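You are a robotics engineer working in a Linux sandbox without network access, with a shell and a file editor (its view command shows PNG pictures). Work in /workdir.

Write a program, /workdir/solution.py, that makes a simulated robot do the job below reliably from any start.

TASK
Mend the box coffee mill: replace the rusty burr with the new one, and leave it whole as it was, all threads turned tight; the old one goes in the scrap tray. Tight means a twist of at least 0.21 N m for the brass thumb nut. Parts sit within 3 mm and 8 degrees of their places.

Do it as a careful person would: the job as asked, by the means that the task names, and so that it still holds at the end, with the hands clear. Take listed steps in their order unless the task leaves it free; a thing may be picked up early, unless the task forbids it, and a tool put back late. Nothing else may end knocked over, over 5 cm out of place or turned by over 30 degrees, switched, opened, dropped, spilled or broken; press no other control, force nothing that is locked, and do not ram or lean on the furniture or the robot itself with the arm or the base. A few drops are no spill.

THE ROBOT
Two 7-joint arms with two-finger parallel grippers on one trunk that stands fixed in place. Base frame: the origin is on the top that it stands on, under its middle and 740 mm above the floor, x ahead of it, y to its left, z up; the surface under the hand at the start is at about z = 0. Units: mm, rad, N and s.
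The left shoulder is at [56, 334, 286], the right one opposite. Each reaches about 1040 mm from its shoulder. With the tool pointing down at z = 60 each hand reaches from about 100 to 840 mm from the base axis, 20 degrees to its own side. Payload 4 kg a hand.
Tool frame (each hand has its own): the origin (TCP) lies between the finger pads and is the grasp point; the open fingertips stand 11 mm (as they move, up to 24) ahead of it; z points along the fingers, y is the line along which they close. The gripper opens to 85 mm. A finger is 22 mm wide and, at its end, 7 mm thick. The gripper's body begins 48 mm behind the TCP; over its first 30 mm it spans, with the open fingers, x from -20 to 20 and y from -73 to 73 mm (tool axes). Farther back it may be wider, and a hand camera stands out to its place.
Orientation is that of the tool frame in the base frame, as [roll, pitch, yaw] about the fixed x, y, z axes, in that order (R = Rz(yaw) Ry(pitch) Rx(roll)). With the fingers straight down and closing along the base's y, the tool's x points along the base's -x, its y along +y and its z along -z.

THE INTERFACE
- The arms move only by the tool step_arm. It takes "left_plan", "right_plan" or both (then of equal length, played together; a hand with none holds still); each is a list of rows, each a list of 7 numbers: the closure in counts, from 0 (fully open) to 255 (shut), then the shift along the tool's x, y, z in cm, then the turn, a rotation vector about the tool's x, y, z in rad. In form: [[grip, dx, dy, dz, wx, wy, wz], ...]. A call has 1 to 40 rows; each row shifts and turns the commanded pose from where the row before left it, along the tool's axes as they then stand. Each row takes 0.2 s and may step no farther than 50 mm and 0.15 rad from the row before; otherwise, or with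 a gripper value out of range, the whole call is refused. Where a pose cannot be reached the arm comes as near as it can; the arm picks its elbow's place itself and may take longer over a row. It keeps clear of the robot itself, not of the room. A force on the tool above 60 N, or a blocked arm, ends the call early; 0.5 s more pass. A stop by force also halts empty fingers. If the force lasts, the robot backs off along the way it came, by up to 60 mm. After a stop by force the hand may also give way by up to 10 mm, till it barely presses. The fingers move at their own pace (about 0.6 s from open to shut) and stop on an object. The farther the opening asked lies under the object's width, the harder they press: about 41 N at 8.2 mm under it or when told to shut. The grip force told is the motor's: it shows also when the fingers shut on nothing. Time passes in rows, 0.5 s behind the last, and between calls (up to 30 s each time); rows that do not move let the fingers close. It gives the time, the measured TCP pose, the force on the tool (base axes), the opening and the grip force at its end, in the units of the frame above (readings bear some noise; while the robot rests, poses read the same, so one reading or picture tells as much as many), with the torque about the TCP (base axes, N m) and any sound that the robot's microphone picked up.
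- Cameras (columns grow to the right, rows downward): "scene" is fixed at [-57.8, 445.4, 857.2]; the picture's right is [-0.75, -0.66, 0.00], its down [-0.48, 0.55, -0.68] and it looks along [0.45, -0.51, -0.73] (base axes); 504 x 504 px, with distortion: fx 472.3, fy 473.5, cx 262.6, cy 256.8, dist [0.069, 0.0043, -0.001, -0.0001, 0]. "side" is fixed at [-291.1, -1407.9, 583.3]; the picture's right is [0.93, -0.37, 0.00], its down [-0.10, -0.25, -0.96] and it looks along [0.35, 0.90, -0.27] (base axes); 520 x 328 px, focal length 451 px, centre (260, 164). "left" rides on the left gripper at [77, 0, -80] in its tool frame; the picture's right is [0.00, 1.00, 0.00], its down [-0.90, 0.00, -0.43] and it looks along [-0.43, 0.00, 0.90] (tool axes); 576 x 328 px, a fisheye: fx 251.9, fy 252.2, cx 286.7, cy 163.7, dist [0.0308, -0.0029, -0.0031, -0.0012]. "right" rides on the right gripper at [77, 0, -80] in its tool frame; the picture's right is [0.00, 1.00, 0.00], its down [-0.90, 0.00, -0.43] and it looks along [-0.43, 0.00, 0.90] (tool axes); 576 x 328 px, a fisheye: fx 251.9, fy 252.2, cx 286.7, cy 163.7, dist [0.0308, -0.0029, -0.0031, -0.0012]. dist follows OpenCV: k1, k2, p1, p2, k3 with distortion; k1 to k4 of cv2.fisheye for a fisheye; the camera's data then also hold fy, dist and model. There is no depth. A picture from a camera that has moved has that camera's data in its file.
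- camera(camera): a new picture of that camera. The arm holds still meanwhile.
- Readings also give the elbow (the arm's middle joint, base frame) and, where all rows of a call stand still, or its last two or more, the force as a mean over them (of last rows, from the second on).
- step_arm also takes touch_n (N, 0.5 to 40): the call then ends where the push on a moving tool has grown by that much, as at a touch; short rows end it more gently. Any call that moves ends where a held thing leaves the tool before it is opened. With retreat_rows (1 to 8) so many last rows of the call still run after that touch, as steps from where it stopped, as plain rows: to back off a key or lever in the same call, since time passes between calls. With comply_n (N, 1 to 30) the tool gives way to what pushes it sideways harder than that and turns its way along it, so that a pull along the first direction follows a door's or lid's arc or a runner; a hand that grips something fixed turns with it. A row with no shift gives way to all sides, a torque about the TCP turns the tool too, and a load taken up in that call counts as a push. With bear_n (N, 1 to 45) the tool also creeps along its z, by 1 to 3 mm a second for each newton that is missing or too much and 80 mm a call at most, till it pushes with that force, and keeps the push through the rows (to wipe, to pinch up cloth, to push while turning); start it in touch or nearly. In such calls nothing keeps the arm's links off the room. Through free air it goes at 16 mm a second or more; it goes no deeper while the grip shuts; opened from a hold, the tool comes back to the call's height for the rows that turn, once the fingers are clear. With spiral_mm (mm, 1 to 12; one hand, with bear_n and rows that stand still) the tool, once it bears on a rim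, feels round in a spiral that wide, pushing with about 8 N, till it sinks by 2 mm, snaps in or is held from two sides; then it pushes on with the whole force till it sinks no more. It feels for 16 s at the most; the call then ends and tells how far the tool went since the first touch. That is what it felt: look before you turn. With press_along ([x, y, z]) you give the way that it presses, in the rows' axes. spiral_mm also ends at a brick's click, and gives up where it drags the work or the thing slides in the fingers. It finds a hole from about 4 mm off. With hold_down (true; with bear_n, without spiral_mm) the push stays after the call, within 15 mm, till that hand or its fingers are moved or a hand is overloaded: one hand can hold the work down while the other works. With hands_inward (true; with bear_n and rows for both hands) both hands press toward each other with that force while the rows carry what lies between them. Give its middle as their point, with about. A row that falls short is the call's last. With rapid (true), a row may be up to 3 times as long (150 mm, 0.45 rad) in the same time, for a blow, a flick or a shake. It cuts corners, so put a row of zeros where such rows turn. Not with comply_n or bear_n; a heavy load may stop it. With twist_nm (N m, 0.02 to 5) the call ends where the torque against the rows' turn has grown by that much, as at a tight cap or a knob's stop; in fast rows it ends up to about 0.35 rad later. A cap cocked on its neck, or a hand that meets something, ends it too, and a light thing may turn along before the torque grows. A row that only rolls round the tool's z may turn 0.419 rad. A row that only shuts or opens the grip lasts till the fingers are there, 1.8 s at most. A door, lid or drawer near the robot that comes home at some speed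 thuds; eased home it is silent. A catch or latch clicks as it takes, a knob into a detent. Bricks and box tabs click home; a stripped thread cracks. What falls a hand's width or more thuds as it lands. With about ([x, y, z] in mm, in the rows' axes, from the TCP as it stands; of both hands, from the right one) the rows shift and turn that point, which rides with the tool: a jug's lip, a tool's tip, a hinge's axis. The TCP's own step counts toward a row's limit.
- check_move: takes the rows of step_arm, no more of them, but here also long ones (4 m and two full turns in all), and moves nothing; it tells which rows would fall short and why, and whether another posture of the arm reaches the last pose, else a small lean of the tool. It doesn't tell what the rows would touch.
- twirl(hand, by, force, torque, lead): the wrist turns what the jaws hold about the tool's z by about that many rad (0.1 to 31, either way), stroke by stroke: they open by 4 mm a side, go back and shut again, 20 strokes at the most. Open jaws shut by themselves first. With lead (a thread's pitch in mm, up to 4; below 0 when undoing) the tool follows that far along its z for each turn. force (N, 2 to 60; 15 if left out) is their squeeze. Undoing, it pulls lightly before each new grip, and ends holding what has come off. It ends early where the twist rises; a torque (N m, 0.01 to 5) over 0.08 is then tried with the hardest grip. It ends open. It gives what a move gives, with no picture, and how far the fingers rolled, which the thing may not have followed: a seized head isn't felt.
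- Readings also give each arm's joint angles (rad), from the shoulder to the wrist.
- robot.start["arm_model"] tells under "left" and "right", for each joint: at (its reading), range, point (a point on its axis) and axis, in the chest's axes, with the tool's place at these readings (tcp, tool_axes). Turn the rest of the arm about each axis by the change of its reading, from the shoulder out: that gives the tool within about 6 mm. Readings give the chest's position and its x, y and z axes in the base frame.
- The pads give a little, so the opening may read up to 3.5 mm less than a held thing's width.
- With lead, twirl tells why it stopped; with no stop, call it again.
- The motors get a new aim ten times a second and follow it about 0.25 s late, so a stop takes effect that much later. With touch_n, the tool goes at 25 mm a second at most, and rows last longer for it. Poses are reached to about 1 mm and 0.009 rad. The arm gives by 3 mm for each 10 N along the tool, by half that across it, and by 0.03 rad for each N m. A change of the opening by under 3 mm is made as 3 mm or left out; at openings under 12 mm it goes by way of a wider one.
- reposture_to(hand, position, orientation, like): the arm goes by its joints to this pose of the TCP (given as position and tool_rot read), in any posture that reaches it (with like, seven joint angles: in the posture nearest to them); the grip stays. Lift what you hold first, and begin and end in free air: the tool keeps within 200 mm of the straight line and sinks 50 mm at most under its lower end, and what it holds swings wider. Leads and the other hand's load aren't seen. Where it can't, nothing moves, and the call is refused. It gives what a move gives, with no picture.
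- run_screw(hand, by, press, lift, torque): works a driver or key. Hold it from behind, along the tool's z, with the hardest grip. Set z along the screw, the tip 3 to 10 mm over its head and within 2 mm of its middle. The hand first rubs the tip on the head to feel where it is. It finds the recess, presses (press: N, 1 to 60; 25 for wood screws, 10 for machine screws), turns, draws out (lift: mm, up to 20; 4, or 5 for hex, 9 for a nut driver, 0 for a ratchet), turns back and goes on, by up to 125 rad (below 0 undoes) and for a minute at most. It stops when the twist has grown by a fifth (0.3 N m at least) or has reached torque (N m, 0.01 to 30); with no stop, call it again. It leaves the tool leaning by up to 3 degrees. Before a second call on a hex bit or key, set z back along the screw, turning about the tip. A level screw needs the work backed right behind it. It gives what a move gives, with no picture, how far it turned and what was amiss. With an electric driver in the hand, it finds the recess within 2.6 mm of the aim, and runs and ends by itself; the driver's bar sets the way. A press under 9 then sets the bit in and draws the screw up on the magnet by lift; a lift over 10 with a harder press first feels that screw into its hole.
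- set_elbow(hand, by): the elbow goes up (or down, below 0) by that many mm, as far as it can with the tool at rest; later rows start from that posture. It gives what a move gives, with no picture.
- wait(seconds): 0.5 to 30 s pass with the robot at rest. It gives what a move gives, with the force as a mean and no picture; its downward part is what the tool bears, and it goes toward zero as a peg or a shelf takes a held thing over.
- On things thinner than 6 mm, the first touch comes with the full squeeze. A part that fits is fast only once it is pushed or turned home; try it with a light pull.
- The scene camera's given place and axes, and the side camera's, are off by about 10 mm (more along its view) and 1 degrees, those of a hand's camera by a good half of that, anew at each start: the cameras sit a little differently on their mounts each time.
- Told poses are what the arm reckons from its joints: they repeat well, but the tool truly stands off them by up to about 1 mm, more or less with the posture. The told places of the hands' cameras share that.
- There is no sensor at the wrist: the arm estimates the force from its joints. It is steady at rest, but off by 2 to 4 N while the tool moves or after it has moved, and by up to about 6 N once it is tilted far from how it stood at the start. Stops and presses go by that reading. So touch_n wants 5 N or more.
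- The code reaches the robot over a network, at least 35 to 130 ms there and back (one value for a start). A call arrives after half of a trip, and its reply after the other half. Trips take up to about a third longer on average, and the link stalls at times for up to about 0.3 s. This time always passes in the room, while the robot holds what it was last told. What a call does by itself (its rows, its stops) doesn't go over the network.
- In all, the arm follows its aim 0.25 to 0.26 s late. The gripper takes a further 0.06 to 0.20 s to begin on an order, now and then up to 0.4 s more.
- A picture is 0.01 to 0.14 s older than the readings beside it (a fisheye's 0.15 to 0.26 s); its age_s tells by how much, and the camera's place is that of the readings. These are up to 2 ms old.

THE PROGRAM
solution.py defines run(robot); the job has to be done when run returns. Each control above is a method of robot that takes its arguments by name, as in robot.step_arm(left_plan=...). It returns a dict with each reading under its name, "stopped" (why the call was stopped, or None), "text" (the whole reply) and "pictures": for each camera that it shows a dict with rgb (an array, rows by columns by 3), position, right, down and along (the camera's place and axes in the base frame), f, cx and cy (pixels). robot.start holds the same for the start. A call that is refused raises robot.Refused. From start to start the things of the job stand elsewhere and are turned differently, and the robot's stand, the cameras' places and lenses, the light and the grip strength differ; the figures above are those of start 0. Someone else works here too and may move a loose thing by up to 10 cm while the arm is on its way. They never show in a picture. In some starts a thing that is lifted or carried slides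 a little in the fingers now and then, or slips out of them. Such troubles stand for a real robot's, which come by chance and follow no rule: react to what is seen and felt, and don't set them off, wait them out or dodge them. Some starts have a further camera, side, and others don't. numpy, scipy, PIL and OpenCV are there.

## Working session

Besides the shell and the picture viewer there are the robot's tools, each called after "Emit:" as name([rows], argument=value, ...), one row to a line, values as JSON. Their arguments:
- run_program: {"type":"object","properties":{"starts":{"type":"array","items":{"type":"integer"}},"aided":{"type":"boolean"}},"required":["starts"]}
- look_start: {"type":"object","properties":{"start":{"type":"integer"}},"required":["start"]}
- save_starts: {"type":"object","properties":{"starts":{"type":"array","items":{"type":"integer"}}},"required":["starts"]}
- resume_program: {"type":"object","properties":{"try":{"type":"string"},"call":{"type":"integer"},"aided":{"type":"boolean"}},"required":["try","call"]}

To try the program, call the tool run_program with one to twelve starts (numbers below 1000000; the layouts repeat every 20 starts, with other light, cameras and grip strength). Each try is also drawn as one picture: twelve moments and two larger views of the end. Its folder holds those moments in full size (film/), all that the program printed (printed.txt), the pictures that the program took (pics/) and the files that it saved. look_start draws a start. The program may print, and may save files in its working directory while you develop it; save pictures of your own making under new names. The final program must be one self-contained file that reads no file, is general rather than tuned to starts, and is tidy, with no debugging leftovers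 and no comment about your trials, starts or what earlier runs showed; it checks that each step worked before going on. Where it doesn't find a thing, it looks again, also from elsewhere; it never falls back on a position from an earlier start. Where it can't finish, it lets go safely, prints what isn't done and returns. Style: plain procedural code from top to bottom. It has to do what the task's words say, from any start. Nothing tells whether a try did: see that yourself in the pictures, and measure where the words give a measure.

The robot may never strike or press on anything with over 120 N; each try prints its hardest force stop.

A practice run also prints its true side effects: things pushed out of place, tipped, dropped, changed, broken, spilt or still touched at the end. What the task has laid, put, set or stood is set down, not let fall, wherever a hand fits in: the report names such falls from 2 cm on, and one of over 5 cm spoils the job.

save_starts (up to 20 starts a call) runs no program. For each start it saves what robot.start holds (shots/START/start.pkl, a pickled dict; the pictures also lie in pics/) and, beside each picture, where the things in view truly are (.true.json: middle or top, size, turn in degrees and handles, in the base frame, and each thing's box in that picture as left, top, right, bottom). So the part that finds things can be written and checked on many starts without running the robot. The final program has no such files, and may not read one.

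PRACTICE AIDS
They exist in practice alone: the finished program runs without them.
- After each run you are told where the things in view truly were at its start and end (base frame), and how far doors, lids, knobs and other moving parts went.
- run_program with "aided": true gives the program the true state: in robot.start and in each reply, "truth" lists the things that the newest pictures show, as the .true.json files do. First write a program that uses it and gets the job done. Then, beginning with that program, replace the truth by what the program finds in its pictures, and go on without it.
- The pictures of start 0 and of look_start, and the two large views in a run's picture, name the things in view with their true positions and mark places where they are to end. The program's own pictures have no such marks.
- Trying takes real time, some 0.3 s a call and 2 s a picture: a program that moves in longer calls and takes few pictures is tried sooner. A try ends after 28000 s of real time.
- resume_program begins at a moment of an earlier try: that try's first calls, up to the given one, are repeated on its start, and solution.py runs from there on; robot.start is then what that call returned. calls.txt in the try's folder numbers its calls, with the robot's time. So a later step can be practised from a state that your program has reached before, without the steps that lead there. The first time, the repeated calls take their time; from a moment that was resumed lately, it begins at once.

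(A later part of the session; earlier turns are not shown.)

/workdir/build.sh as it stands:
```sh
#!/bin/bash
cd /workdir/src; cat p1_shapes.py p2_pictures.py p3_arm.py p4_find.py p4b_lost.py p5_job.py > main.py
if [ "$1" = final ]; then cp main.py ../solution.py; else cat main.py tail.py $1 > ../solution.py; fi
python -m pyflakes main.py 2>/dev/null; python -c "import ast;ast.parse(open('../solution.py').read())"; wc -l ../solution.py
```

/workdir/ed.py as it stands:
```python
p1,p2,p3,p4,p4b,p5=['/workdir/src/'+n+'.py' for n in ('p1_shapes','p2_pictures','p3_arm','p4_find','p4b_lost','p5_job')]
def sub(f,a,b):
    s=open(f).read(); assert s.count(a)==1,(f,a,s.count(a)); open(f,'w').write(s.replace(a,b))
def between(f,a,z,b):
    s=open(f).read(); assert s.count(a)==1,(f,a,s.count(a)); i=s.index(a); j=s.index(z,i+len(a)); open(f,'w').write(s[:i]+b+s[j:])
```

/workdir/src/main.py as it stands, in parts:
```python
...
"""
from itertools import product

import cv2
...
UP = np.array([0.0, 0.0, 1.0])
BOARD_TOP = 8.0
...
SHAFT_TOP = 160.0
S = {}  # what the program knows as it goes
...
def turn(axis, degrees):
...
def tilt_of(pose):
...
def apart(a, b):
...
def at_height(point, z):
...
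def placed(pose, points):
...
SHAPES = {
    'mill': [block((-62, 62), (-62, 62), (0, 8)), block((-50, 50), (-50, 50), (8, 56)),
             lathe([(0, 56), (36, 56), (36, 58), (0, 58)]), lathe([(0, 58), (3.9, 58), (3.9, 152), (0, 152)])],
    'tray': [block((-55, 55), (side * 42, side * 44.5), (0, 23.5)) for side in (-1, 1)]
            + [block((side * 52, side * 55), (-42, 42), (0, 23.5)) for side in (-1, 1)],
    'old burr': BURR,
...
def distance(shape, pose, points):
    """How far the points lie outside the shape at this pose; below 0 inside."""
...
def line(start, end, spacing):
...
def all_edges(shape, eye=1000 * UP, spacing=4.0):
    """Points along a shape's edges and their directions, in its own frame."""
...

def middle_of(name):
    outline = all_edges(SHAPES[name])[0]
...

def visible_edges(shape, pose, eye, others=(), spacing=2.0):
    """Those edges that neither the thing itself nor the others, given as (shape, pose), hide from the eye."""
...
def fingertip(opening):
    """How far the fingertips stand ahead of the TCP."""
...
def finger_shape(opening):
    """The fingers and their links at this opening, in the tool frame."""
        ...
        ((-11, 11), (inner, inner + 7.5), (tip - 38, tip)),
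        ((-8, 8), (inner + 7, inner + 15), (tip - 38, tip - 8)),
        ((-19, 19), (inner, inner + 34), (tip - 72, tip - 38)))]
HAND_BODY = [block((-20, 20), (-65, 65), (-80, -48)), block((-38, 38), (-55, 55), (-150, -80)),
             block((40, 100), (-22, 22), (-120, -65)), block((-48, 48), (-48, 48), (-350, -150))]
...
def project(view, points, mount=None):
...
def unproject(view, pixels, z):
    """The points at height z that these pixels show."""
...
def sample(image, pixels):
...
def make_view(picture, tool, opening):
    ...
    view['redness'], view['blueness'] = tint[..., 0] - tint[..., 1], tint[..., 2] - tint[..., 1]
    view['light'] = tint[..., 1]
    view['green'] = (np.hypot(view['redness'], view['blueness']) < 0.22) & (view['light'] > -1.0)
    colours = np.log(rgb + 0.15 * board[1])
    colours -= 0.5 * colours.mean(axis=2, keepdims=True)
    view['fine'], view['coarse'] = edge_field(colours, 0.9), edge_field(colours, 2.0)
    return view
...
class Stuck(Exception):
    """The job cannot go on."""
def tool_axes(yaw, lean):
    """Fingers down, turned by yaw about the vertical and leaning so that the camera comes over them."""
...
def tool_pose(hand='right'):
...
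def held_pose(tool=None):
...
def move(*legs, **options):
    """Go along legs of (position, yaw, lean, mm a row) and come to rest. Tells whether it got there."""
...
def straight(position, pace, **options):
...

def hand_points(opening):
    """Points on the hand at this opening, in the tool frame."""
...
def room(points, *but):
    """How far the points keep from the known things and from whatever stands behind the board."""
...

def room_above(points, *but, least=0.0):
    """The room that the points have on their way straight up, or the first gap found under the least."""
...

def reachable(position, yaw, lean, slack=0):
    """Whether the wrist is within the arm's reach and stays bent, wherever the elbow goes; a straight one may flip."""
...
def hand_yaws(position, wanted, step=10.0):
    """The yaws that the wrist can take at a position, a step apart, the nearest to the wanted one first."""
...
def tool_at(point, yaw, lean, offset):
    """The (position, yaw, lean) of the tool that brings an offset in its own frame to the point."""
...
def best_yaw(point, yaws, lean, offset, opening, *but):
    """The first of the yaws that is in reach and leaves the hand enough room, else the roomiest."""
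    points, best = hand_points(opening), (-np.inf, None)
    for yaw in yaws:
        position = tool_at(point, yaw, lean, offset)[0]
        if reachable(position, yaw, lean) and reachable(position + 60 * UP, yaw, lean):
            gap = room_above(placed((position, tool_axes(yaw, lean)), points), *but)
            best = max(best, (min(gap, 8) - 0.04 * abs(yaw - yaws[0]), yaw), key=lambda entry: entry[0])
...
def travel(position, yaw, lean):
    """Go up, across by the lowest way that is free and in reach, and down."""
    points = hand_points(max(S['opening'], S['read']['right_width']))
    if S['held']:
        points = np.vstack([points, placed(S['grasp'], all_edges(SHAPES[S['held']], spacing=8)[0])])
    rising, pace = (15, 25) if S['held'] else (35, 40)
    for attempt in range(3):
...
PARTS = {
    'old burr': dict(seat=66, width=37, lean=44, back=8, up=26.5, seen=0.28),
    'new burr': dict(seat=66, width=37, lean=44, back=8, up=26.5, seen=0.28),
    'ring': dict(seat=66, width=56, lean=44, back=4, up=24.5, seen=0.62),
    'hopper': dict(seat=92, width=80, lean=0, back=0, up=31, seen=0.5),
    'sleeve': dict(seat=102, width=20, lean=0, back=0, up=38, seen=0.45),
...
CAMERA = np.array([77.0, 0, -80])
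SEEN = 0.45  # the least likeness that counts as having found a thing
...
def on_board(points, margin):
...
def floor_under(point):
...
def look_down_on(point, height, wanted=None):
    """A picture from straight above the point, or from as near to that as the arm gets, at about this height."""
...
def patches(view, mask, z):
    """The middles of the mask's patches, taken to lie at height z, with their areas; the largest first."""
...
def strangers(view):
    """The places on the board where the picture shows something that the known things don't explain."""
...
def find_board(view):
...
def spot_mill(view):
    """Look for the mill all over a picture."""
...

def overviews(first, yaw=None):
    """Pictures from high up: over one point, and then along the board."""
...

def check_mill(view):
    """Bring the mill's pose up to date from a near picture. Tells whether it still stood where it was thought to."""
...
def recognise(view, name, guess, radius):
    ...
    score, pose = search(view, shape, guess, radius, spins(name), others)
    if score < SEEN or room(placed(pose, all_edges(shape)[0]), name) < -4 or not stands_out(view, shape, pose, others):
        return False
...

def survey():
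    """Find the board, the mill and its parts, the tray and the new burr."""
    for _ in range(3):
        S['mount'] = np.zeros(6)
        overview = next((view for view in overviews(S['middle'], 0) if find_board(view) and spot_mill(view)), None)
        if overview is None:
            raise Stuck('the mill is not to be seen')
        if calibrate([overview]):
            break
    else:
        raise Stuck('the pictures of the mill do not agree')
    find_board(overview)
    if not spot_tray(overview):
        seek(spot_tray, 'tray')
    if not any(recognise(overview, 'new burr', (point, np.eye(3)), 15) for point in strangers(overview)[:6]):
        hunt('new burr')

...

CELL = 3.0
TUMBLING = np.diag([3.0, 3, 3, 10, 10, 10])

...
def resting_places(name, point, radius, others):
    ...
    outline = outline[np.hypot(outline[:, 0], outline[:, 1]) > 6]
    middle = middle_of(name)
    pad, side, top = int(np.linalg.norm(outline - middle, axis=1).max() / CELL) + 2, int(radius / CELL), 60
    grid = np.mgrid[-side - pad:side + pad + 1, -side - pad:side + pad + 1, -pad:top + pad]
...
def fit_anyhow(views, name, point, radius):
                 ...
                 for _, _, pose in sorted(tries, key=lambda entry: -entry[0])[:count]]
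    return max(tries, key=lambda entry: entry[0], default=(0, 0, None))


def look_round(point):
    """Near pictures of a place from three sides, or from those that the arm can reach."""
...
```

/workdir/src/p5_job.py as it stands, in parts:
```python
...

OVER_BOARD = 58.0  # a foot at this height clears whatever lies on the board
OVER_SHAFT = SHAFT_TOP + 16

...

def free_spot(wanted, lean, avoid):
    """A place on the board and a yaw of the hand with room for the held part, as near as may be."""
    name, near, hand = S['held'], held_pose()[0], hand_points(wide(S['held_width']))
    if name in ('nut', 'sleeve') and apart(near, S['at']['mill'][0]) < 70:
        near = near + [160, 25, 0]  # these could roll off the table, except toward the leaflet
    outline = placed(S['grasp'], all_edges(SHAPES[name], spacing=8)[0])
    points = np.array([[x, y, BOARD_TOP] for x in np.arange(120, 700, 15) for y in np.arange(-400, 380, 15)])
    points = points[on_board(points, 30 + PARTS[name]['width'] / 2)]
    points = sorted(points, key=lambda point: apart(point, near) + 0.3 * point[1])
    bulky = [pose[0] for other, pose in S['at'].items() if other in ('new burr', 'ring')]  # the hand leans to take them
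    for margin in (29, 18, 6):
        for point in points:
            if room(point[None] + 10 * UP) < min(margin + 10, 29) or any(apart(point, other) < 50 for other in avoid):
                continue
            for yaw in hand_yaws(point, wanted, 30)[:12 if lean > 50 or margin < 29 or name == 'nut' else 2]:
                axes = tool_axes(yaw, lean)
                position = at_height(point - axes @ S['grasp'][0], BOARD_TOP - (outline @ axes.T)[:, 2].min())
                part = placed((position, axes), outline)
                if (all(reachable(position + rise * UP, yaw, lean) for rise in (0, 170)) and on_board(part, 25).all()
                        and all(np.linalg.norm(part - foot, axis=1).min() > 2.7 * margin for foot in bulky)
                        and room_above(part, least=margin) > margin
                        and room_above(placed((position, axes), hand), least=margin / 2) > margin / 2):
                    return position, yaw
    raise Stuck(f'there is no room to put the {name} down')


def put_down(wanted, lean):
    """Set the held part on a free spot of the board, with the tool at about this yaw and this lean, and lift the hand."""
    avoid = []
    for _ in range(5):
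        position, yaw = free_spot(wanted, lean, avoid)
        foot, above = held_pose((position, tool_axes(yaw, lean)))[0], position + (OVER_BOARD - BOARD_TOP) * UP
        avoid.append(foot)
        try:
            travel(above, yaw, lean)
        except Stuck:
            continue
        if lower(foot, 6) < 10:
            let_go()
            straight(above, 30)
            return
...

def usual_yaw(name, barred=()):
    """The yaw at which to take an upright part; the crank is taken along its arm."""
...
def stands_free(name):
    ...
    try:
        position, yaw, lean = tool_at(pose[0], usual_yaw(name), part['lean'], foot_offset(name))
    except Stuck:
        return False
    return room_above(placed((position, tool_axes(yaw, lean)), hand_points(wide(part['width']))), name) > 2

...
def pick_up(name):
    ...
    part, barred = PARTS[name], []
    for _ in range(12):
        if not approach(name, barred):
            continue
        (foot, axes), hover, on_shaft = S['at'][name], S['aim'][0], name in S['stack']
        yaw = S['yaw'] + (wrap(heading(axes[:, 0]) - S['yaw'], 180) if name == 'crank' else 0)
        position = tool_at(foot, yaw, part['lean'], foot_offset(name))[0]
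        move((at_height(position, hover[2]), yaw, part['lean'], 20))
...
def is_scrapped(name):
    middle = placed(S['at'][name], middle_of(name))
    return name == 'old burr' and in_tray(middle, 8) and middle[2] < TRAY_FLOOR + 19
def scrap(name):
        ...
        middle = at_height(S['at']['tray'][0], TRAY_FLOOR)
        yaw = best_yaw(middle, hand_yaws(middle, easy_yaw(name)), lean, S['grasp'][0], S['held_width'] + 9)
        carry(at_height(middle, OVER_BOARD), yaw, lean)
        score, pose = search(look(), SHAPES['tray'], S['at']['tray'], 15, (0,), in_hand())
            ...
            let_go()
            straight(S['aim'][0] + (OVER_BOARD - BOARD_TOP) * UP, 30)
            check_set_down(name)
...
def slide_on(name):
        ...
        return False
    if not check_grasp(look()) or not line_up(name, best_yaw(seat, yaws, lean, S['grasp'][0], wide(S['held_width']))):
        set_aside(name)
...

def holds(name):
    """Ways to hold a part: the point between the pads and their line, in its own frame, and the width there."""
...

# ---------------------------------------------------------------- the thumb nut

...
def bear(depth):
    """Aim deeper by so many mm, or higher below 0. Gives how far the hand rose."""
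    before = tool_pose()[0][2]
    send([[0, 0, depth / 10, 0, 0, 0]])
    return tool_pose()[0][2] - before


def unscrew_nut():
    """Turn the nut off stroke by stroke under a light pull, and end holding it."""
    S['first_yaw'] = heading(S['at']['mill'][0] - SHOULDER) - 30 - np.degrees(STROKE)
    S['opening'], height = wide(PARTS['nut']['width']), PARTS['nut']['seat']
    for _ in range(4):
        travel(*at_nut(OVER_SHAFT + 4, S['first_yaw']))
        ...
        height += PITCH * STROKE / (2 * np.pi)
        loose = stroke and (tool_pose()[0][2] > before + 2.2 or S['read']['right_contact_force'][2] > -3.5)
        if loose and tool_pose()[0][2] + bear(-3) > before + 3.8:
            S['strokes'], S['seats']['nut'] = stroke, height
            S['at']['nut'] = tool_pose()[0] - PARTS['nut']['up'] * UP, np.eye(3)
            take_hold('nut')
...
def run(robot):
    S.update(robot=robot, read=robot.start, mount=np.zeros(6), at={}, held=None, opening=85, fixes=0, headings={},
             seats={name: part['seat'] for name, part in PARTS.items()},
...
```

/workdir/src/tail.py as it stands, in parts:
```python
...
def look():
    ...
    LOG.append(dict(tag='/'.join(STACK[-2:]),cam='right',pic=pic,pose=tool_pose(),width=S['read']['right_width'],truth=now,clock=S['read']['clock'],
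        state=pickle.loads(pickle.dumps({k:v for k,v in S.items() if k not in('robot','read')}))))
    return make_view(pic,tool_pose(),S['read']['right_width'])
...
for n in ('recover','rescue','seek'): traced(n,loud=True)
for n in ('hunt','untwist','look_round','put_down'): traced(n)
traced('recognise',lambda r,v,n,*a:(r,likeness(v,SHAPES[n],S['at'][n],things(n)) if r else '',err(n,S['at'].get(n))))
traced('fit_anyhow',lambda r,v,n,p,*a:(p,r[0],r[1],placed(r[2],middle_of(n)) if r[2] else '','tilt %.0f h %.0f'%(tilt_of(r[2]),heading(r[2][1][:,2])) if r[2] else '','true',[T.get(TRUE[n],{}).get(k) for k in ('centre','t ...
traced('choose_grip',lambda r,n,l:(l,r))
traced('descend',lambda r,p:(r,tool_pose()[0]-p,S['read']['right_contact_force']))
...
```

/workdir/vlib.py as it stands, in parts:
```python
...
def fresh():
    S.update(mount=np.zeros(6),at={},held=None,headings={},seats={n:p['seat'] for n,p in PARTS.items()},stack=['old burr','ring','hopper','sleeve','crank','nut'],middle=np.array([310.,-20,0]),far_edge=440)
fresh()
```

```bash
cd /workdir && ./tr 023_start42 "FELL nut" 60 | grep -E "fit_any|choose|descend|seize|NOTE" | head -24; echo; ./tr 023_start57 "FELL nut" 40 | tail -22 | grep -v strangers; python - <<'E'
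from vlib import *
ims=[]
for st,idx in ((49,(35,36)),(57,(8,9,10,12,13,14))):
    L=pickle.load(open(f'runs/023_start{st}/log.pkl','rb'))
    for i in idx:
        l=L[i]; v=view_of(l); c=np.array(l['truth'][TRUE['nut']]['centre'],float); u,w=project(v,c); r=50 if st==49 else 33
        ims.append(overlay(l,v,{},scale=200/r,box=(u-r,w-r,u+r,w+r),text=f'{st} {i}'))
sheet(ims,4)
E
```

```text
[163|9] fit_anyhow nut [364. 133.6 175.9] 39.82 0.65 [333.5 131.2 113.3] tilt 90 h -164 true [[333.0, 131.0, 114.0], 90]
[163|9] choose_grip nut 1.0 None
[191|10] descend True [-0.4 -0.1 -0.4] [0.6, 1.3, 0.8]
[192|10] seize crank True 22.0 35.3 [1.7, 1.7, -0.3] yaw -91
[223|15] fit_anyhow nut [341.8 133.7 113.2] 43.94 0.6 [333.5 130.8 114. ] tilt 90 h -164 true [[333.0, 131.0, 113.0], 91]
[223|15] choose_grip nut 1.0 None
[250|16] descend True [-0. 0.9 0.3] [1.1, 1.6, 1.1]
[251|16] seize sleeve True 19.4 31.3 [-0.5, 2.2, 2.8] yaw -170
[283|21] fit_anyhow nut [341.8 133.2 114. ] 44.85 0.62 [334.1 130.6 113.7] tilt 86 h -165 true [[334.0, 131.0, 114.0], 89]
[283|21] choose_grip nut 1.0 None
[310|22] descend True [-0.4 -0.2 0.4] [1.1, 0.7, 0.6]
[311|22] seize hopper True 80.2 33.5 [3.1, 1.4, 1.6] yaw -90
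[344|27] fit_anyhow nut [342.4 133. 113.1] -8.45 0.2 [317.2 129.8 100.1] tilt 13 h 52 true [[438.0, -50.0, 30.0], 89]
[370|30] fit_anyhow nut [314.4 128.7 8. ] 1.72 0.2 [314.6 128.3 83. ] tilt 3 h 20 true [[438.0, -50.0, 30.0], 89]
[400|33] fit_anyhow nut [419.9 -55.1 8. ] 54.54 0.58 [438.2 -49.8 30.3] tilt 92 h 24 true [[438.0, -50.0, 30.0], 89]
[400|33] choose_grip nut -3.0 (([437.2, -50.2, 42.7]), (-160.0), 5, 27, 41, (70))
[426|33] descend False [ 1.4 -0.3 22.4] [0.6, 1.9, 4.2]
[445|37] fit_anyhow nut [430.3 -53.4 30.6] 56.03 0.6 [438.1 -49.8 29.7] tilt 90 h 23 true [[438.0, -50.0, 30.0], 91]
[445|37] choose_grip nut -3.0 (([437. , -50.2, 42.1]), (-160.0), 5, 27, 41, (70))
[468|37] descend False [ 1.2 0.6 23.3] [1.4, 1.3, 3.1]
[487|41] fit_anyhow nut [430.1 -53.3 29.8] 83.76 0.69 [435. -55.3 24.9] tilt 142 h 178 true [[436.0, -54.0, 24.0], 145]
[487|41] choose_grip nut -3.0 (([428.2, -54.1, 39.8]), (-10.0), -25, 27, 41, (70))
[516|41] descend True [-0.1 -0. 1.2] [0.8, 1.6, 3.1]
[518|41] seize nut True 27.7 42.2 [1.2, 1.3, 1.1] yaw -10

[228|14] fit_anyhow nut [ 323. -126.4 25. ] 115.06 0.7 [ 324.7 -127.2 20.6] tilt 90 h -101 true [[324.0, -128.0, 22.0], 90]
[228|14] choose_grip nut -3.0 (([ 324.9, -125.8, 37. ]), (-280.0), 5, 27, 41, (70))
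[249|14] descend True [-0.4 -0.4 -0.1] [-1.0, 0.3, 1.8]
[250|14] seize nut True 27.6 42.9 [-1.1, 0.1, 1.7] yaw -280
[262|14] lower 0.08 [-0.8, 1.1, 0.1] xy [ 0.2 -0.1]
[286|18] fit_anyhow nut [ 373.1 -142.9 25. ] 169.4 0.84 [ 373.4 -143.4 15.6] tilt 178 h 77 true [[372.0, -144.0, 17.0], 180]
[286|18] choose_grip nut -3.0 (([ 373.9, -140.2, 36.7]), (-100.0), -25, 27, 41, (70))
[304|18] descend True [-0.2 -0.9 0.1] [-1.0, 1.0, 1.4]
[305|18] seize nut True 27.6 42.9 [-0.5, 0.8, 1.9] yaw -100
[322|18] lower 2.71 [-0.7, 0.9, 0.1] xy [ 0.3 -0.4]
[344|22] fit_anyhow nut [ 354.1 -248.9 8. ] 28.34 0.42 [ 393.9 -218.2 21. ] tilt 90 h 180 true [[257.0, -287.0, 22.0], 90]
[369|25] fit_anyhow nut [315.8 81.3 8. ] 2.75 0.29 [324.1 38.1 76.1] tilt 76 h 92 true [[257.0, -287.0, 22.0], 90]
[404|29] fit_anyhow nut [ 334.1 -244.9 25. ] -0.36 0.29 [ 329.6 -266.6 22. ] tilt 71 h 180 true [[257.0, -287.0, 22.0], 90]
[437|34] fit_anyhow nut [ 324.1 -213.3 25. ] 1.59 0.29 [ 306.6 -214.5 19.9] tilt 92 h -179 true [[257.0, -287.0, 22.0], 90]
[452|35] end real 992
```

View /tmp/a.png

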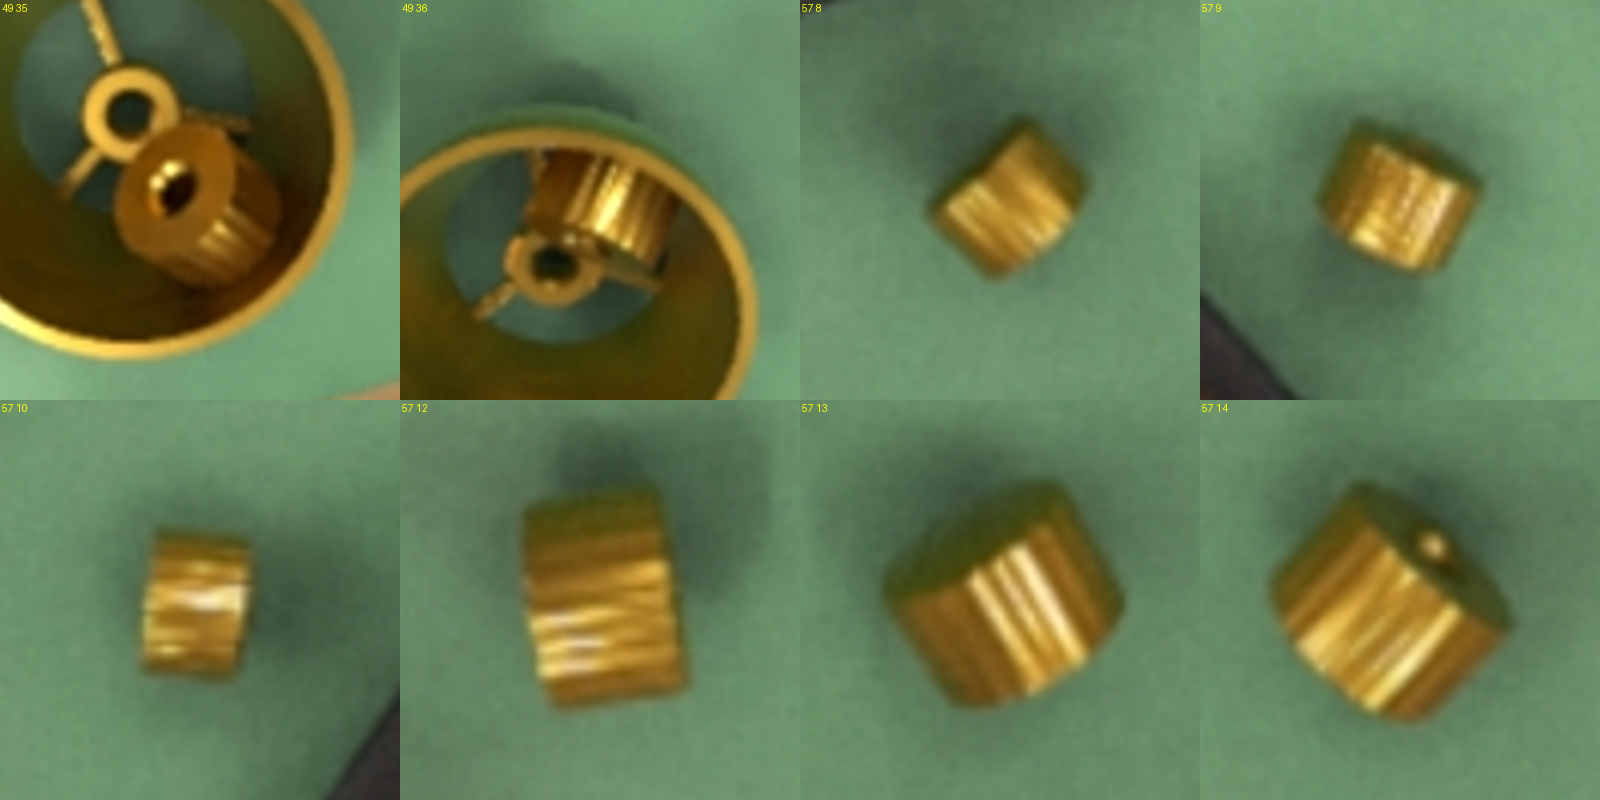

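```bash
cd /workdir && python - <<'E'
from ed import *
# ---- shapes
sub(p1,'from itertools import product\n','from functools import lru_cache\nfrom itertools import product\n')
between(p1,'def middle_of(name):','def visible_edges','''OUTLINES = {name: all_edges(shape)[0] for name, shape in SHAPES.items()}
MIDDLES = {name: (outline.min(axis=0) + outline.max(axis=0)) / 2 for name, outline in OUTLINES.items()}


''')
sub(p1,'(tip - 38, tip - 8)','(tip - 38, tip - 6)')
# ---- pictures
sub(p2,"    view['fine'], view['coarse'] =","    view['colours'] = cv2.GaussianBlur(colours, (0, 0), 1.0)\n    view['fine'], view['coarse'] =")
sub(p2,"    view['light'] = tint[..., 1]\n","")
sub(p2,"(view['light'] > -1.0)","(tint[..., 1] > -1.0)")
# ---- arm
sub(p3,'def hand_points(opening):','@lru_cache\ndef hand_points(opening):')
between(p3,'def room_above(','def reachable','''RISES = (0, 8, 16, 28, 50, 80, 120, 160)


def room_above(points, *but):
    """The room that the points have on their way straight up."""
    return min(room(points + rise * UP, *but) for rise in RISES)


def hand_room(station, opening, *but, least=-np.inf):
    """The hand's room at a (position, yaw, lean) and straight above it, or the first gap found under the least."""
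    shape, axes, gap = finger_shape(opening) + HAND_BODY, tool_axes(*station[1:]), np.inf
    edges = np.vstack([placed(pose, OUTLINES[name]) for name, pose in S['at'].items() if name not in but] + [-1000 * UP])
    for rise in RISES:
        tool = station[0] + rise * UP, axes
        gap = min(gap, room(placed(tool, hand_points(opening)), *but))
        gap = gap if gap < least else min(gap, distance(shape, tool, edges).min())
        if gap < least:
            break
    return gap


''')
sub(p3,'''    points, best = hand_points(opening), (-np.inf, None)
''','''    best = -np.inf, None
''')
sub(p3,"gap = room_above(placed((position, tool_axes(yaw, lean)), points), *but)","gap = hand_room((position, yaw, lean), opening, *but)")
sub(p3,"rising, pace = (15, 25) if S['held'] else (35, 40)","rising, pace = (15, 35) if S['held'] else (35, 40)")
sub(p3,"points = hand_points(max(S['opening'], S['read']['right_width']))","points = hand_points(round(max(S['opening'], S['read']['right_width'])))")
sub(p3,"placed(S['grasp'], all_edges(SHAPES[S['held']], spacing=8)[0])","placed(S['grasp'], OUTLINES[S['held']])")
# ---- find
between(p4,'def overviews(','def check_mill','''def overviews():
    """Pictures from high up, always from the same places along the board."""
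    for y, yaw in ((-20, 0), (150, -90), (0, -180), (-200, -90)):
        yield look_down_on(np.array([S['middle'][0], y, 0]), 420, yaw)


def seek(spot, name):
    if not spot(look_down_on(S['at'][name][0], 420)) and not any(spot(view) for view in overviews()):
        raise Stuck(f'the {name} is not to be seen')


''')
sub(p4,"room(placed(pose, all_edges(shape)[0]), name)","room(placed(pose, OUTLINES[name]), name)")
between(p4,'def survey():','\0' if 0 else "        hunt('new burr')",'''def survey():
    """Find the board, the mill and its parts, the tray and the new burr."""
    for _ in range(3):
        S['mount'], S['overviews'] = np.zeros(6), list(overviews())
        overview = next((view for view in S['overviews'] if find_board(view) and spot_mill(view)), None)
        if overview is None:
            raise Stuck('the mill is not to be seen')
        if calibrate([overview]):
            break
    else:
        raise Stuck('the pictures of the mill do not agree')
    find_board(overview)
    if not any(spot_tray(view) for view in S['overviews'][::-1]) and not any(spot_tray(view) for view in overviews()):
        raise Stuck('the tray is not to be seen')
    if not any(recognise(view, 'new burr', (point, np.eye(3)), 15) for view in S['overviews'] for point in strangers(view)[:6]):
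''')
sub(p4,"        S['mount'], S['overviews'] = np.zeros(6), list(overviews())\n","        S['mount'] = np.zeros(6)\n        S['overviews'] = list(overviews())\n")
# ---- lost
sub(p4b,"    middle = middle_of(name)\n","    middle = MIDDLES[name]\n")
sub(p4b,'''    return max(tries, key=lambda entry: entry[0], default=(0, 0, None))
''','''    if not tries:
        return 0, 0, None
    foot, axes = max(tries, key=lambda entry: entry[0])[2]
    flipped = foot + 2 * MIDDLES[name][2] * axes[:, 2], axes @ turn('x', 180)  # only its bore tells the nut's ends apart
    return max((weigh(blanked, shape, pose, others) for pose in ((foot, axes), flipped)), key=lambda entry: entry[0])
''')
s=open(p4b).read(); s=s[:s.index('def look_round')]+'''def viewpoints(point, bearing):
    """Stations from which the camera sees a point from this side: slanting ones, if the sight is free, then steep."""
    for aside, height, margin in ((140, 165, 18), (70, 200, 5), (80, max(200, 290 - point[2]), -np.inf)):
        eye = point + aside * turn('z', bearing)[:, 0] + height * UP
        if room(line(point, eye, 5)[7:, :3]) > margin:
            for lean, yaw in product((0, 25, 45), hand_yaws(eye, bearing - 180, 30)):
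                if (point - eye) @ tool_axes(yaw, lean) @ GAZE > 0.93 * np.linalg.norm(point - eye):
                    yield tool_at(eye, yaw, lean, CAMERA)


def look_round(point):
    """Near pictures of a place from three sides, or from those that the arm can reach."""
    views, S['opening'] = [], 85
    for bearing in (170, 50, -70):
        for station in viewpoints(point, bearing):
            if reachable(*station) and reachable(station[0] + 60 * UP, *station[1:]) and hand_room(station, 85, least=15) > 15:
                try:
                    travel(*station)
                    views.append(look())
                except Stuck:
                    pass
                break
    return views


def changes(view, before):
    """The places at or beyond the board's edges that look otherwise than in an earlier picture from the same place."""
    ground = unproject(view, view['pixels'], BOARD_TOP)
    then, near = sample(before['colours'], project(before, ground)), np.ones((3, 3), np.uint8)
    change = np.maximum(view['colours'] - cv2.dilate(then, near), cv2.erode(then, near) - view['colours']).max(axis=2)
    beside = ~on_board(ground, 20) & on_board(ground, -250) & (ground[..., 0] < S['far_edge'] + 50)
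    return [point for point, area in patches(view, (change > 0.14) & beside & (before['clear'] > 0), 15) if area < 5000]


def suspects(last):
    """The places where a lost part may lie: what is strange or new in the pictures, and the things that could hold it."""
    def nearest(points):
        return sorted(points, key=lambda point: apart(point, last))

    holders = [S['at'][name][0] + rise * UP for name, rise in (('mill', 95), ('hopper', 15), ('tray', 15)) if name in S['at']]
    yield from nearest(strangers(look_down_on(last, 420)))[:3]
    yield from [point for point in nearest(holders) if apart(point, last) < 70]
    for view, before in zip(overviews(), S['overviews']):
        yield from nearest(strangers(view) + changes(view, before))[:4]
    yield from nearest(holders + [at_height(last, 20)])


def hunt(name):
    """Find a part that isn't where it was thought to be: at its seat on the shaft, or lying anywhere in any way."""
    last, axes = S['at'].pop(name, (S['middle'], np.eye(3)))
    if name in S['stack']:
        S['stack'].remove(name)
    if apart(last, S['at']['mill'][0]) < 100 and last[2] > 50:
        S['opening'] = 85
        travel(at_height(S['at']['mill'][0], 215), -90, 0)
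        view = look()
        if check_mill(view) and check_on_shaft(view, name, axes):
            S['stack'].append(name)
            return
    tried, best = [], (SEEN, None)
    for point in suspects(last):
        if all(apart(point, other) > 25 for other in tried):
            tried.append(point)
            views = look_round(point)
            evidence, score, pose = fit_anyhow(views, name, point, 55) if views else (0, 0, None)
            best = max(best, (score, pose), key=lambda entry: entry[0])
            if score > SURE or (score > SEEN and evidence > 80):
                best = score, pose
                break
    if best[1] is None:
        raise Stuck(f'the {name} is not to be seen')
    S['at'][name] = best[1]
    reach = (placed(best[1], OUTLINES[name]) @ [1, 0, -0.3]).max() - 10  # it shows that the leaflet stands no nearer
    S['far_edge'] = max(S['far_edge'], min(reach, S['board'][0][0] + S['board'][1].min() + 15))
'''
open(p4b,'w').write(s)
sub(p4b,"CELL = 3.0\n","SURE = 0.56  # a likeness that ends the search\nGAZE = np.array([-0.43, 0, 0.9])  # the hand camera's line of sight, in the tool frame\nCELL = 3.0\n")
# ---- job
between(p5,'def free_spot(','def usual_yaw','''def free_spot(wanted, lean, avoid):
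    """A place on the board and a yaw of the hand with room for the held part, as near as may be."""
    name, near, opening = S['held'], held_pose()[0], wide(round(S['held_width']))
    if name in ('nut', 'sleeve') and apart(near, S['at']['mill'][0]) < 70:
        near = near + [160, 0, 0]  # should they fall, these roll off the table, except toward the leaflet
    points = np.array([[x, y, BOARD_TOP] for x in np.arange(120, 700, 15) for y in np.arange(-400, 380, 15)])
    points = points[on_board(points, 30 + PARTS[name]['width'] / 2)]
    points = sorted(points, key=lambda point: apart(point, near) + 0.3 * point[1])
    wanting_room = [pose[0] for other, pose in S['at'].items() if other in ('new burr', 'ring', *S['astray'])]
    for margin in (29, 18, 6):
        for point in points:
            if room(point[None] + 10 * UP) < min(margin + 10, 29) or any(apart(point, other) < 50 for other in avoid):
                continue
            for yaw in hand_yaws(point, wanted, 30)[:12 if lean > 50 or margin < 29 else 2]:
                axes = tool_axes(yaw, lean)
                part = placed(S['grasp'], OUTLINES[name]) @ axes.T
                position = at_height(point - axes @ S['grasp'][0], BOARD_TOP - part[:, 2].min())
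                stations = [(position, yaw, lean)] + [(position, yaw, 0)] * (lean > 50)
                if (all(reachable(position + rise * UP, *station[1:]) for station in stations for rise in (0, 170))
                        and on_board(position + part, 25).all()
                        and all(np.linalg.norm(position + part - foot, axis=1).min() > 2.7 * margin for foot in wanting_room)
                        and all(hand_room(station, opening, least=margin / 2) > margin / 2 for station in stations)
                        and room_above(position + part) > margin):
                    return position, yaw
    raise Stuck(f'there is no room to put the {name} down')


def touch_down(wanted, lean):
    """Bring the held part down on a free spot of the board, with the tool at about this yaw and this lean."""
    avoid = []
    for _ in range(5):
        position, yaw = free_spot(wanted, lean, avoid)
        avoid.append(held_pose((position, tool_axes(yaw, lean)))[0])
        try:
            travel(position + CLEAR * UP, yaw, lean)
        except Stuck:
            continue
        if lower(avoid[-1], 6) < 10:
            return
        straight(position + CLEAR * UP, 15)
    raise Stuck(f"something is in the way wherever the {S['held']} is put down")


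def put_down(wanted, lean):
    touch_down(wanted, lean)
    let_go()
    straight(S['aim'][0] + CLEAR * UP, 30)


''')
sub(p5,"OVER_BOARD = 58.0  # a foot at this height clears whatever lies on the board\n","CLEAR = 50.0  # a lift that clears whatever lies on the board\nOVER_BOARD = BOARD_TOP + CLEAR\n")
sub(p5,"straight(S['aim'][0] + (OVER_BOARD - BOARD_TOP) * UP, 30)","straight(S['aim'][0] + CLEAR * UP, 30)")
sub(p5,'''        position, yaw, lean = tool_at(pose[0], usual_yaw(name), part['lean'], foot_offset(name))
''','''        station = tool_at(pose[0], usual_yaw(name), part['lean'], foot_offset(name))
''')
sub(p5,"room_above(placed((position, tool_axes(yaw, lean)), hand_points(wide(part['width']))), name) > 2","hand_room(station, wide(part['width']), name) > 2")
sub(p5,'''    for _ in range(12):
        if not approach(name, barred):
''','''    for _ in range(12):
        if name == 'nut' and name in S['stack']:
            unscrew_nut()
            return
        if not approach(name, barred):
''')
sub(p5,"placed(S['at'][name], middle_of(name))","placed(S['at'][name], MIDDLES[name])")
sub(p5,"S['held_width'] + 9)\n        carry","PARTS[name]['width'] + 9)\n        carry")
sub(p5,"S['grasp'][0], wide(S['held_width']))):","S['grasp'][0], wide(PARTS[name]['width']))):")
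between(p5,'def holds(name):','# ---------------------------------------------------------------- the thumb nut','''def on_shaft(name):
    """Whether the shaft passes through a part's bore."""
    bore = placed(S['at'][name], 7 * UP)
    return apart(bore, S['at']['mill'][0]) < 9 and tilt_of(S['at'][name]) < 35 and 60 < bore[2] < SHAFT_TOP + 5


def holds(name):
    """Ways to hold a part: the point between the pads, in its own frame, the width there, and whether it is by the ends."""
    if name == 'crank':
        return [(np.array([0, 0, 8]), 22, False), (np.array([63.7, 0, 22]), 20, False)][:1 if on_shaft(name) else 2]
    if name == 'hopper':
        return [(np.array([0, 0, 31]), 79, False)]
    return [(MIDDLES[name], PARTS[name]['width'] - 1, False), (MIDDLES[name], round(2 * MIDDLES[name][2]), True)]


def righting_lean(name, grasp, width):
    """The lean at which to set down a part so held, and what speaks against it: the tilt left and the hand in the way."""
    leans = np.arange(-30, 71, 5)
    ups = np.stack([np.sin(np.radians(leans)), 0 * leans, -np.cos(np.radians(leans))])
    upright = grasp[1][:, 2] @ ups
    tilts = np.degrees(np.arccos(np.clip(abs(upright) if name == 'sleeve' else upright, -1, 1)))
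    drops = (placed(grasp, OUTLINES[name]) @ ups).min(axis=0) - (hand_points(width) @ ups).min(axis=0)
    faults = tilts + 0.05 * abs(leans) + 8 * np.maximum(drops - 2, 0)
    return int(leans[faults.argmin()]), faults.min()


def rescue_grips(name):
    """The grips on a part however it lies, as (fault, (position, yaw, lean), width), the best first."""
    (foot, axes), grips = S['at'][name], []
    for point, width, by_ends in holds(name):
        point = foot + axes @ point
        for yaw in hand_yaws(point, -90):
            slant = np.degrees(np.arcsin(min(abs(tool_axes(yaw, 0)[:, 1] @ axes[:, 2]), 1)))
            slant = 90 - slant if by_ends else slant
            for lean, aside, depth in product(range(-30, 61, 15), (0, -5, 5, -9, 9), (11, 7, 4)) if slant < 21 else ():
                station, tool = tool_at(point, yaw, lean, [aside, 0, fingertip(width) - depth]), tool_axes(yaw, lean)
                if (hand_points(width) @ tool[2]).min() + station[0][2] > floor_under(point) + 1.5:
                    fault = righting_lean(name, (tool.T @ (foot - station[0]), tool.T @ axes), width)[1] + slant
                    fault += 0.2 * aside ** 2 + 0.4 * (11 - depth) ** 2 + 0.1 * abs(lean) + 0.02 * abs(yaw + 90)
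                    grips.append((fault, station, width))
    return sorted(grips, key=lambda grip: grip[0])


def choose_grip(name, least, barred):
    """The station, width and opening of the best grip that is in reach, has that much room and hasn't failed before."""
    best = np.inf, None
    for fault, station, width in rescue_grips(name):
        (position, yaw, lean), pose = station, S['at'][name]
        fault += 40 * sum(np.linalg.norm(position - at) < 8 and abs(yaw - y) + abs(lean - l) < 20 for at, y, l in barred)
        if fault < best[0] and reachable(*station) and reachable(position + 60 * UP, yaw, lean):
            for opening in (min(width + 7, 85), min(width + 14, 85)):
                gap = hand_room(station, opening, name, least=least)
                if gap < least:
                    break
                if distance(SHAPES[name], pose, placed((position, tool_axes(yaw, lean)), hand_points(opening))).min() > 0:
                    best = min(best, (fault + 8 * max(4 - gap, 0) + 8 * (opening < width + 8), (station, width, opening)),
                               key=lambda entry: entry[0])
    return best[1]


def stand_up(name, width):
    """Set the held part down upright. If that takes a new hold on the way, the open fingers keep it from rolling off."""
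    lean = righting_lean(name, S['grasp'], width)[0]
    touch_down(S['yaw'], lean)
    middle, half_way = placed(held_pose(), MIDDLES[name]), lean > 50 and 60 < tilt_of(held_pose()) < 120
    let_go()
    if half_way and name != 'crank':
        offset = [0, 0, fingertip(width) - 7]
        move(*[(*tool_at(middle + rise * UP, S['yaw'], lean, offset), 5) for rise, lean in ((4, 50), (4, 20), (0, -10))])
        if seize(name, width, 6):
            straight(S['aim'][0] + CLEAR * UP, 12)
            put_down(S['yaw'], righting_lean(name, S['grasp'], width)[0])
            return
    straight(S['aim'][0] + CLEAR * UP, 15)


def rescue(name, least, barred):
    """Take a part however it lies and stand it on a free spot. Tells whether there was a grip to try."""
    pose, threaded = S['at'][name], on_shaft(name)
    covered_over = not threaded and room_above(placed(pose, OUTLINES[name]) + 10 * UP, name) < -2.5
    grip = None if covered_over else choose_grip(name, least, barred)
    if grip is None:
        return False
    (position, yaw, lean), width, S['opening'] = grip
    barred.append(grip[0])
    travel(position + CLEAR * UP, yaw, lean)
    if descend(position) and seize(name, width, 6):
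        if threaded:
            bore, upright = placed(pose, 7 * UP), righting_lean(name, S['grasp'], width)[0]
            offset = tool_axes(yaw, lean).T @ (bore - position)
            move((*tool_at(at_height(S['at']['mill'][0], bore[2]), yaw, upright, offset), 5), touch_n=12)
        lifted = S['aim'][0] + (OVER_SHAFT + 5 - pose[0][2] if threaded else CLEAR) * UP
        if any(straight(lifted, 5, touch_n=10) for _ in range(3)):
            stand_up(name, width)
        else:
            straight(position, 5, touch_n=6)
            let_go()
    return True


def in_the_way(name):
    """The part that most likely keeps the hand from a stray one: the top one on the mill, or the nearest loose one."""
    foot = S['at'][name][0]
    if len(S['stack']) > 1 and apart(foot, S['at']['mill'][0]) < 110:
        return S['stack'][-1]
    loose = [other for other in PARTS if other in S['at'] and other not in S['stack'] + S['astray']
             and 30 < apart(S['at'][other][0], foot) < 130 and not is_scrapped(other)]
    return min(loose, key=lambda other: apart(S['at'][other][0], foot), default=None)


def recover(name):
    """Find a part that has gone astray and stand it up on the board, moving and putting back what is in the way."""
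    stack, barred = [part for part in S['stack'] if part != name], []
    S['astray'].append(name)
    for _ in range(12):
        position = S['aim'][0]
        straight(at_height(position, max(position[2], 215 if apart(position, S['at']['mill'][0]) < 120 else 90)), 20)
        hunt(name)
        if name in S['stack'] or is_scrapped(name) or stands_free(name):
            break
        try:
            if not rescue(name, 1.0, barred):
                other, foot = in_the_way(name), S['at'][name][0]
                if other:
                    inside = other == 'hopper' and apart(foot, S['at'][other][0]) < 35
                    bring(other, set_aside)
                    S['at'][name] = S['at'][other if inside else name]
                elif not rescue(name, -0.8, barred):
                    raise Stuck(f'the hand cannot get at the {name}')
        except Slipped:
            print(f'The {name} slipped out of the fingers.')
    else:
        raise Stuck(f'the {name} could not be stood up')
    S['astray'].remove(name)
    if 'new burr' in stack:
        for part in stack[len(S['stack']):]:
            bring(part, slide_on)


''')
sub(p5,'''    S['opening'], height = wide(PARTS['nut']['width']), PARTS['nut']['seat']
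''','''    S['opening'], height = wide(PARTS['nut']['width']), S['seats']['nut']
''')
sub(p5,'''        before = tool_pose()[0][2]
        bear(-3.5 if stroke else 3.5)  # while the nut is tight, bearing down keeps the mill from turning along
''','''        before, tight = tool_pose()[0][2], height == PARTS['nut']['seat']
        bear(3.5 if tight else -3.5)  # bearing down keeps the mill from turning along
''')
sub(p5,"loose = stroke and (","loose = not tight and (")
sub(p5,"""            S['strokes'], S['seats']['nut'] = stroke, height
""","""            if 'strokes' not in S:
                S['strokes'], S['seats']['nut'] = stroke, height
""")
sub(p5,"""        unscrew_nut()
        bring('nut', set_aside)
        while""","""        while""")
sub(p5,"fixes=0, headings={},","fixes=0, headings={}, astray=[],")
# ---- debug tail
t='/workdir/src/tail.py'
s=open(t).read().replace('middle_of(n)','MIDDLES[n]').replace("traced('choose_grip',lambda r,n,l:(l,r))","traced('choose_grip',lambda r,n,l,b:(l,None if r is None else (r[0][0],int(r[0][1]),*r[0][2:],*r[1:])))\ntraced('changes',lambda r,v,b:(np.array(r)[:6,:2].round().tolist() if r else [],))\ntraced('in_the_way',lambda r,n:(r,))").replace("not in('robot','read')","not in('robot','read','overviews')").replace("'look_round','put_down'","'look_round','touch_down','stand_up'")
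open(t,'w').write(s)
sub('/workdir/vlib.py',"held=None,headings={}","held=None,astray=[],headings={}")
E
grep -n "middle_of\|'light'" src/p*.py; ./build.sh; OMP_NUM_THREADS=1 python dry.py
```

```text
1699 ../solution.py
0 [315. 130.] nut 135,25 y-28 | cra 45,-140 y-119 | sle 135,-35 y-90 | hop -60,-125 y-90 | rin 0,175 y-60 [] 3s
1 [265. 180.] nut 125,35 y-21 | cra 80,-115 y-119 | sle 125,-25 y-90 | hop -55,-130 y-90 | rin 65,170 y-60 [] 3s
2 [315. 130.] nut 135,25 y-28 | cra 45,-140 y-119 | sle 135,-35 y-90 | hop 105,-185 y-90 | rin 105,-290 y-90 ['crank'] 3s
3 [265. 180.] nut 125,35 y-21 | cra 80,-115 y-119 | sle 125,-25 y-90 | hop 95,-235 y-90 | rin 65,170 y-60 [] 3s
4 [265. 230.] nut 125,-89 y10 | cra 50,-135 y-119 | sle 125,-15 y-90 | hop 95,-180 y-90 | rin -55,-210 y0 ['crank'] 5s
5 [315. 130.] nut 135,25 y-28 | cra 75,-125 y-119 | sle 135,-35 y-90 | hop 0,130 y-90 | rin -60,220 y-60 [] 3s
6 [265. 180.] nut 125,35 y-21 | cra 80,-115 y-119 | sle 125,-25 y-90 | hop -55,-130 y-90 | rin 65,170 y-60 [] 3s
7 [265.  80.] nut 125,30 y-26 | cra 20,-135 y-119 | sle 125,-30 y-90 | hop -55,-120 y-90 | rin 65,-195 y-60 ['crank'] 2s
8 [315. 130.] nut 135,25 y-28 | cra 105,-95 y-89 | sle 120,85 y-90 | hop 0,130 y-90 | rin 90,-290 y-90 [] 3s
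9 [265. 180.] nut 125,35 y-21 | cra 80,-115 y-119 | sle 125,-25 y-90 | hop 5,-115 y-90 | rin 65,170 y-60 [] 4s
10 [265. 130.] nut 125,40 y-23 | cra 80,-125 y-119 | sle 125,-20 y-90 | hop 5,130 y-90 | rin 65,-305 y-60 [] 3s
11 no
12 no
13 [265. 130.] nut 125,40 y-23 | cra 50,-140 y-119 | sle 125,-20 y-90 | hop 5,130 y-90 | rin -55,220 y-60 [] 2s
14 [265. 180.] nut 125,35 y-21 | cra 80,-115 y-119 | sle 125,-25 y-90 | hop -55,-130 y-90 | rin 65,170 y-60 [] 2s
15 [315. 230.] nut 135,-59 y5 | cra 135,-150 y-89 | sle 75,-120 y-90 | hop -60,-330 y-90 | rin 60,-360 y-60 [] 3s
16 [265. 230.] nut 125,-89 y10 | cra 50,-135 y-119 | sle 125,-15 y-90 | hop 95,-180 y-90 | rin -55,-210 y0 ['crank'] 4s
17 [315.  80.] nut 135,14 y-31 | cra 45,-135 y-119 | sle 135,-45 y-90 | hop -60,-120 y-90 | rin 105,-210 y-90 [] 2s
18 [315. 130.] nut 135,25 y-28 | cra 15,-140 y-119 | sle 135,-35 y-90 | hop -60,-125 y-90 | rin 0,175 y-60 ['crank'] 2s
19 [315.  30.] nut 135,5 y-34 | cra 15,-145 y-119 | sle 135,-55 y-90 | hop -60,-130 y-90 | rin 105,-160 y-90 ['crank'] 2s
```

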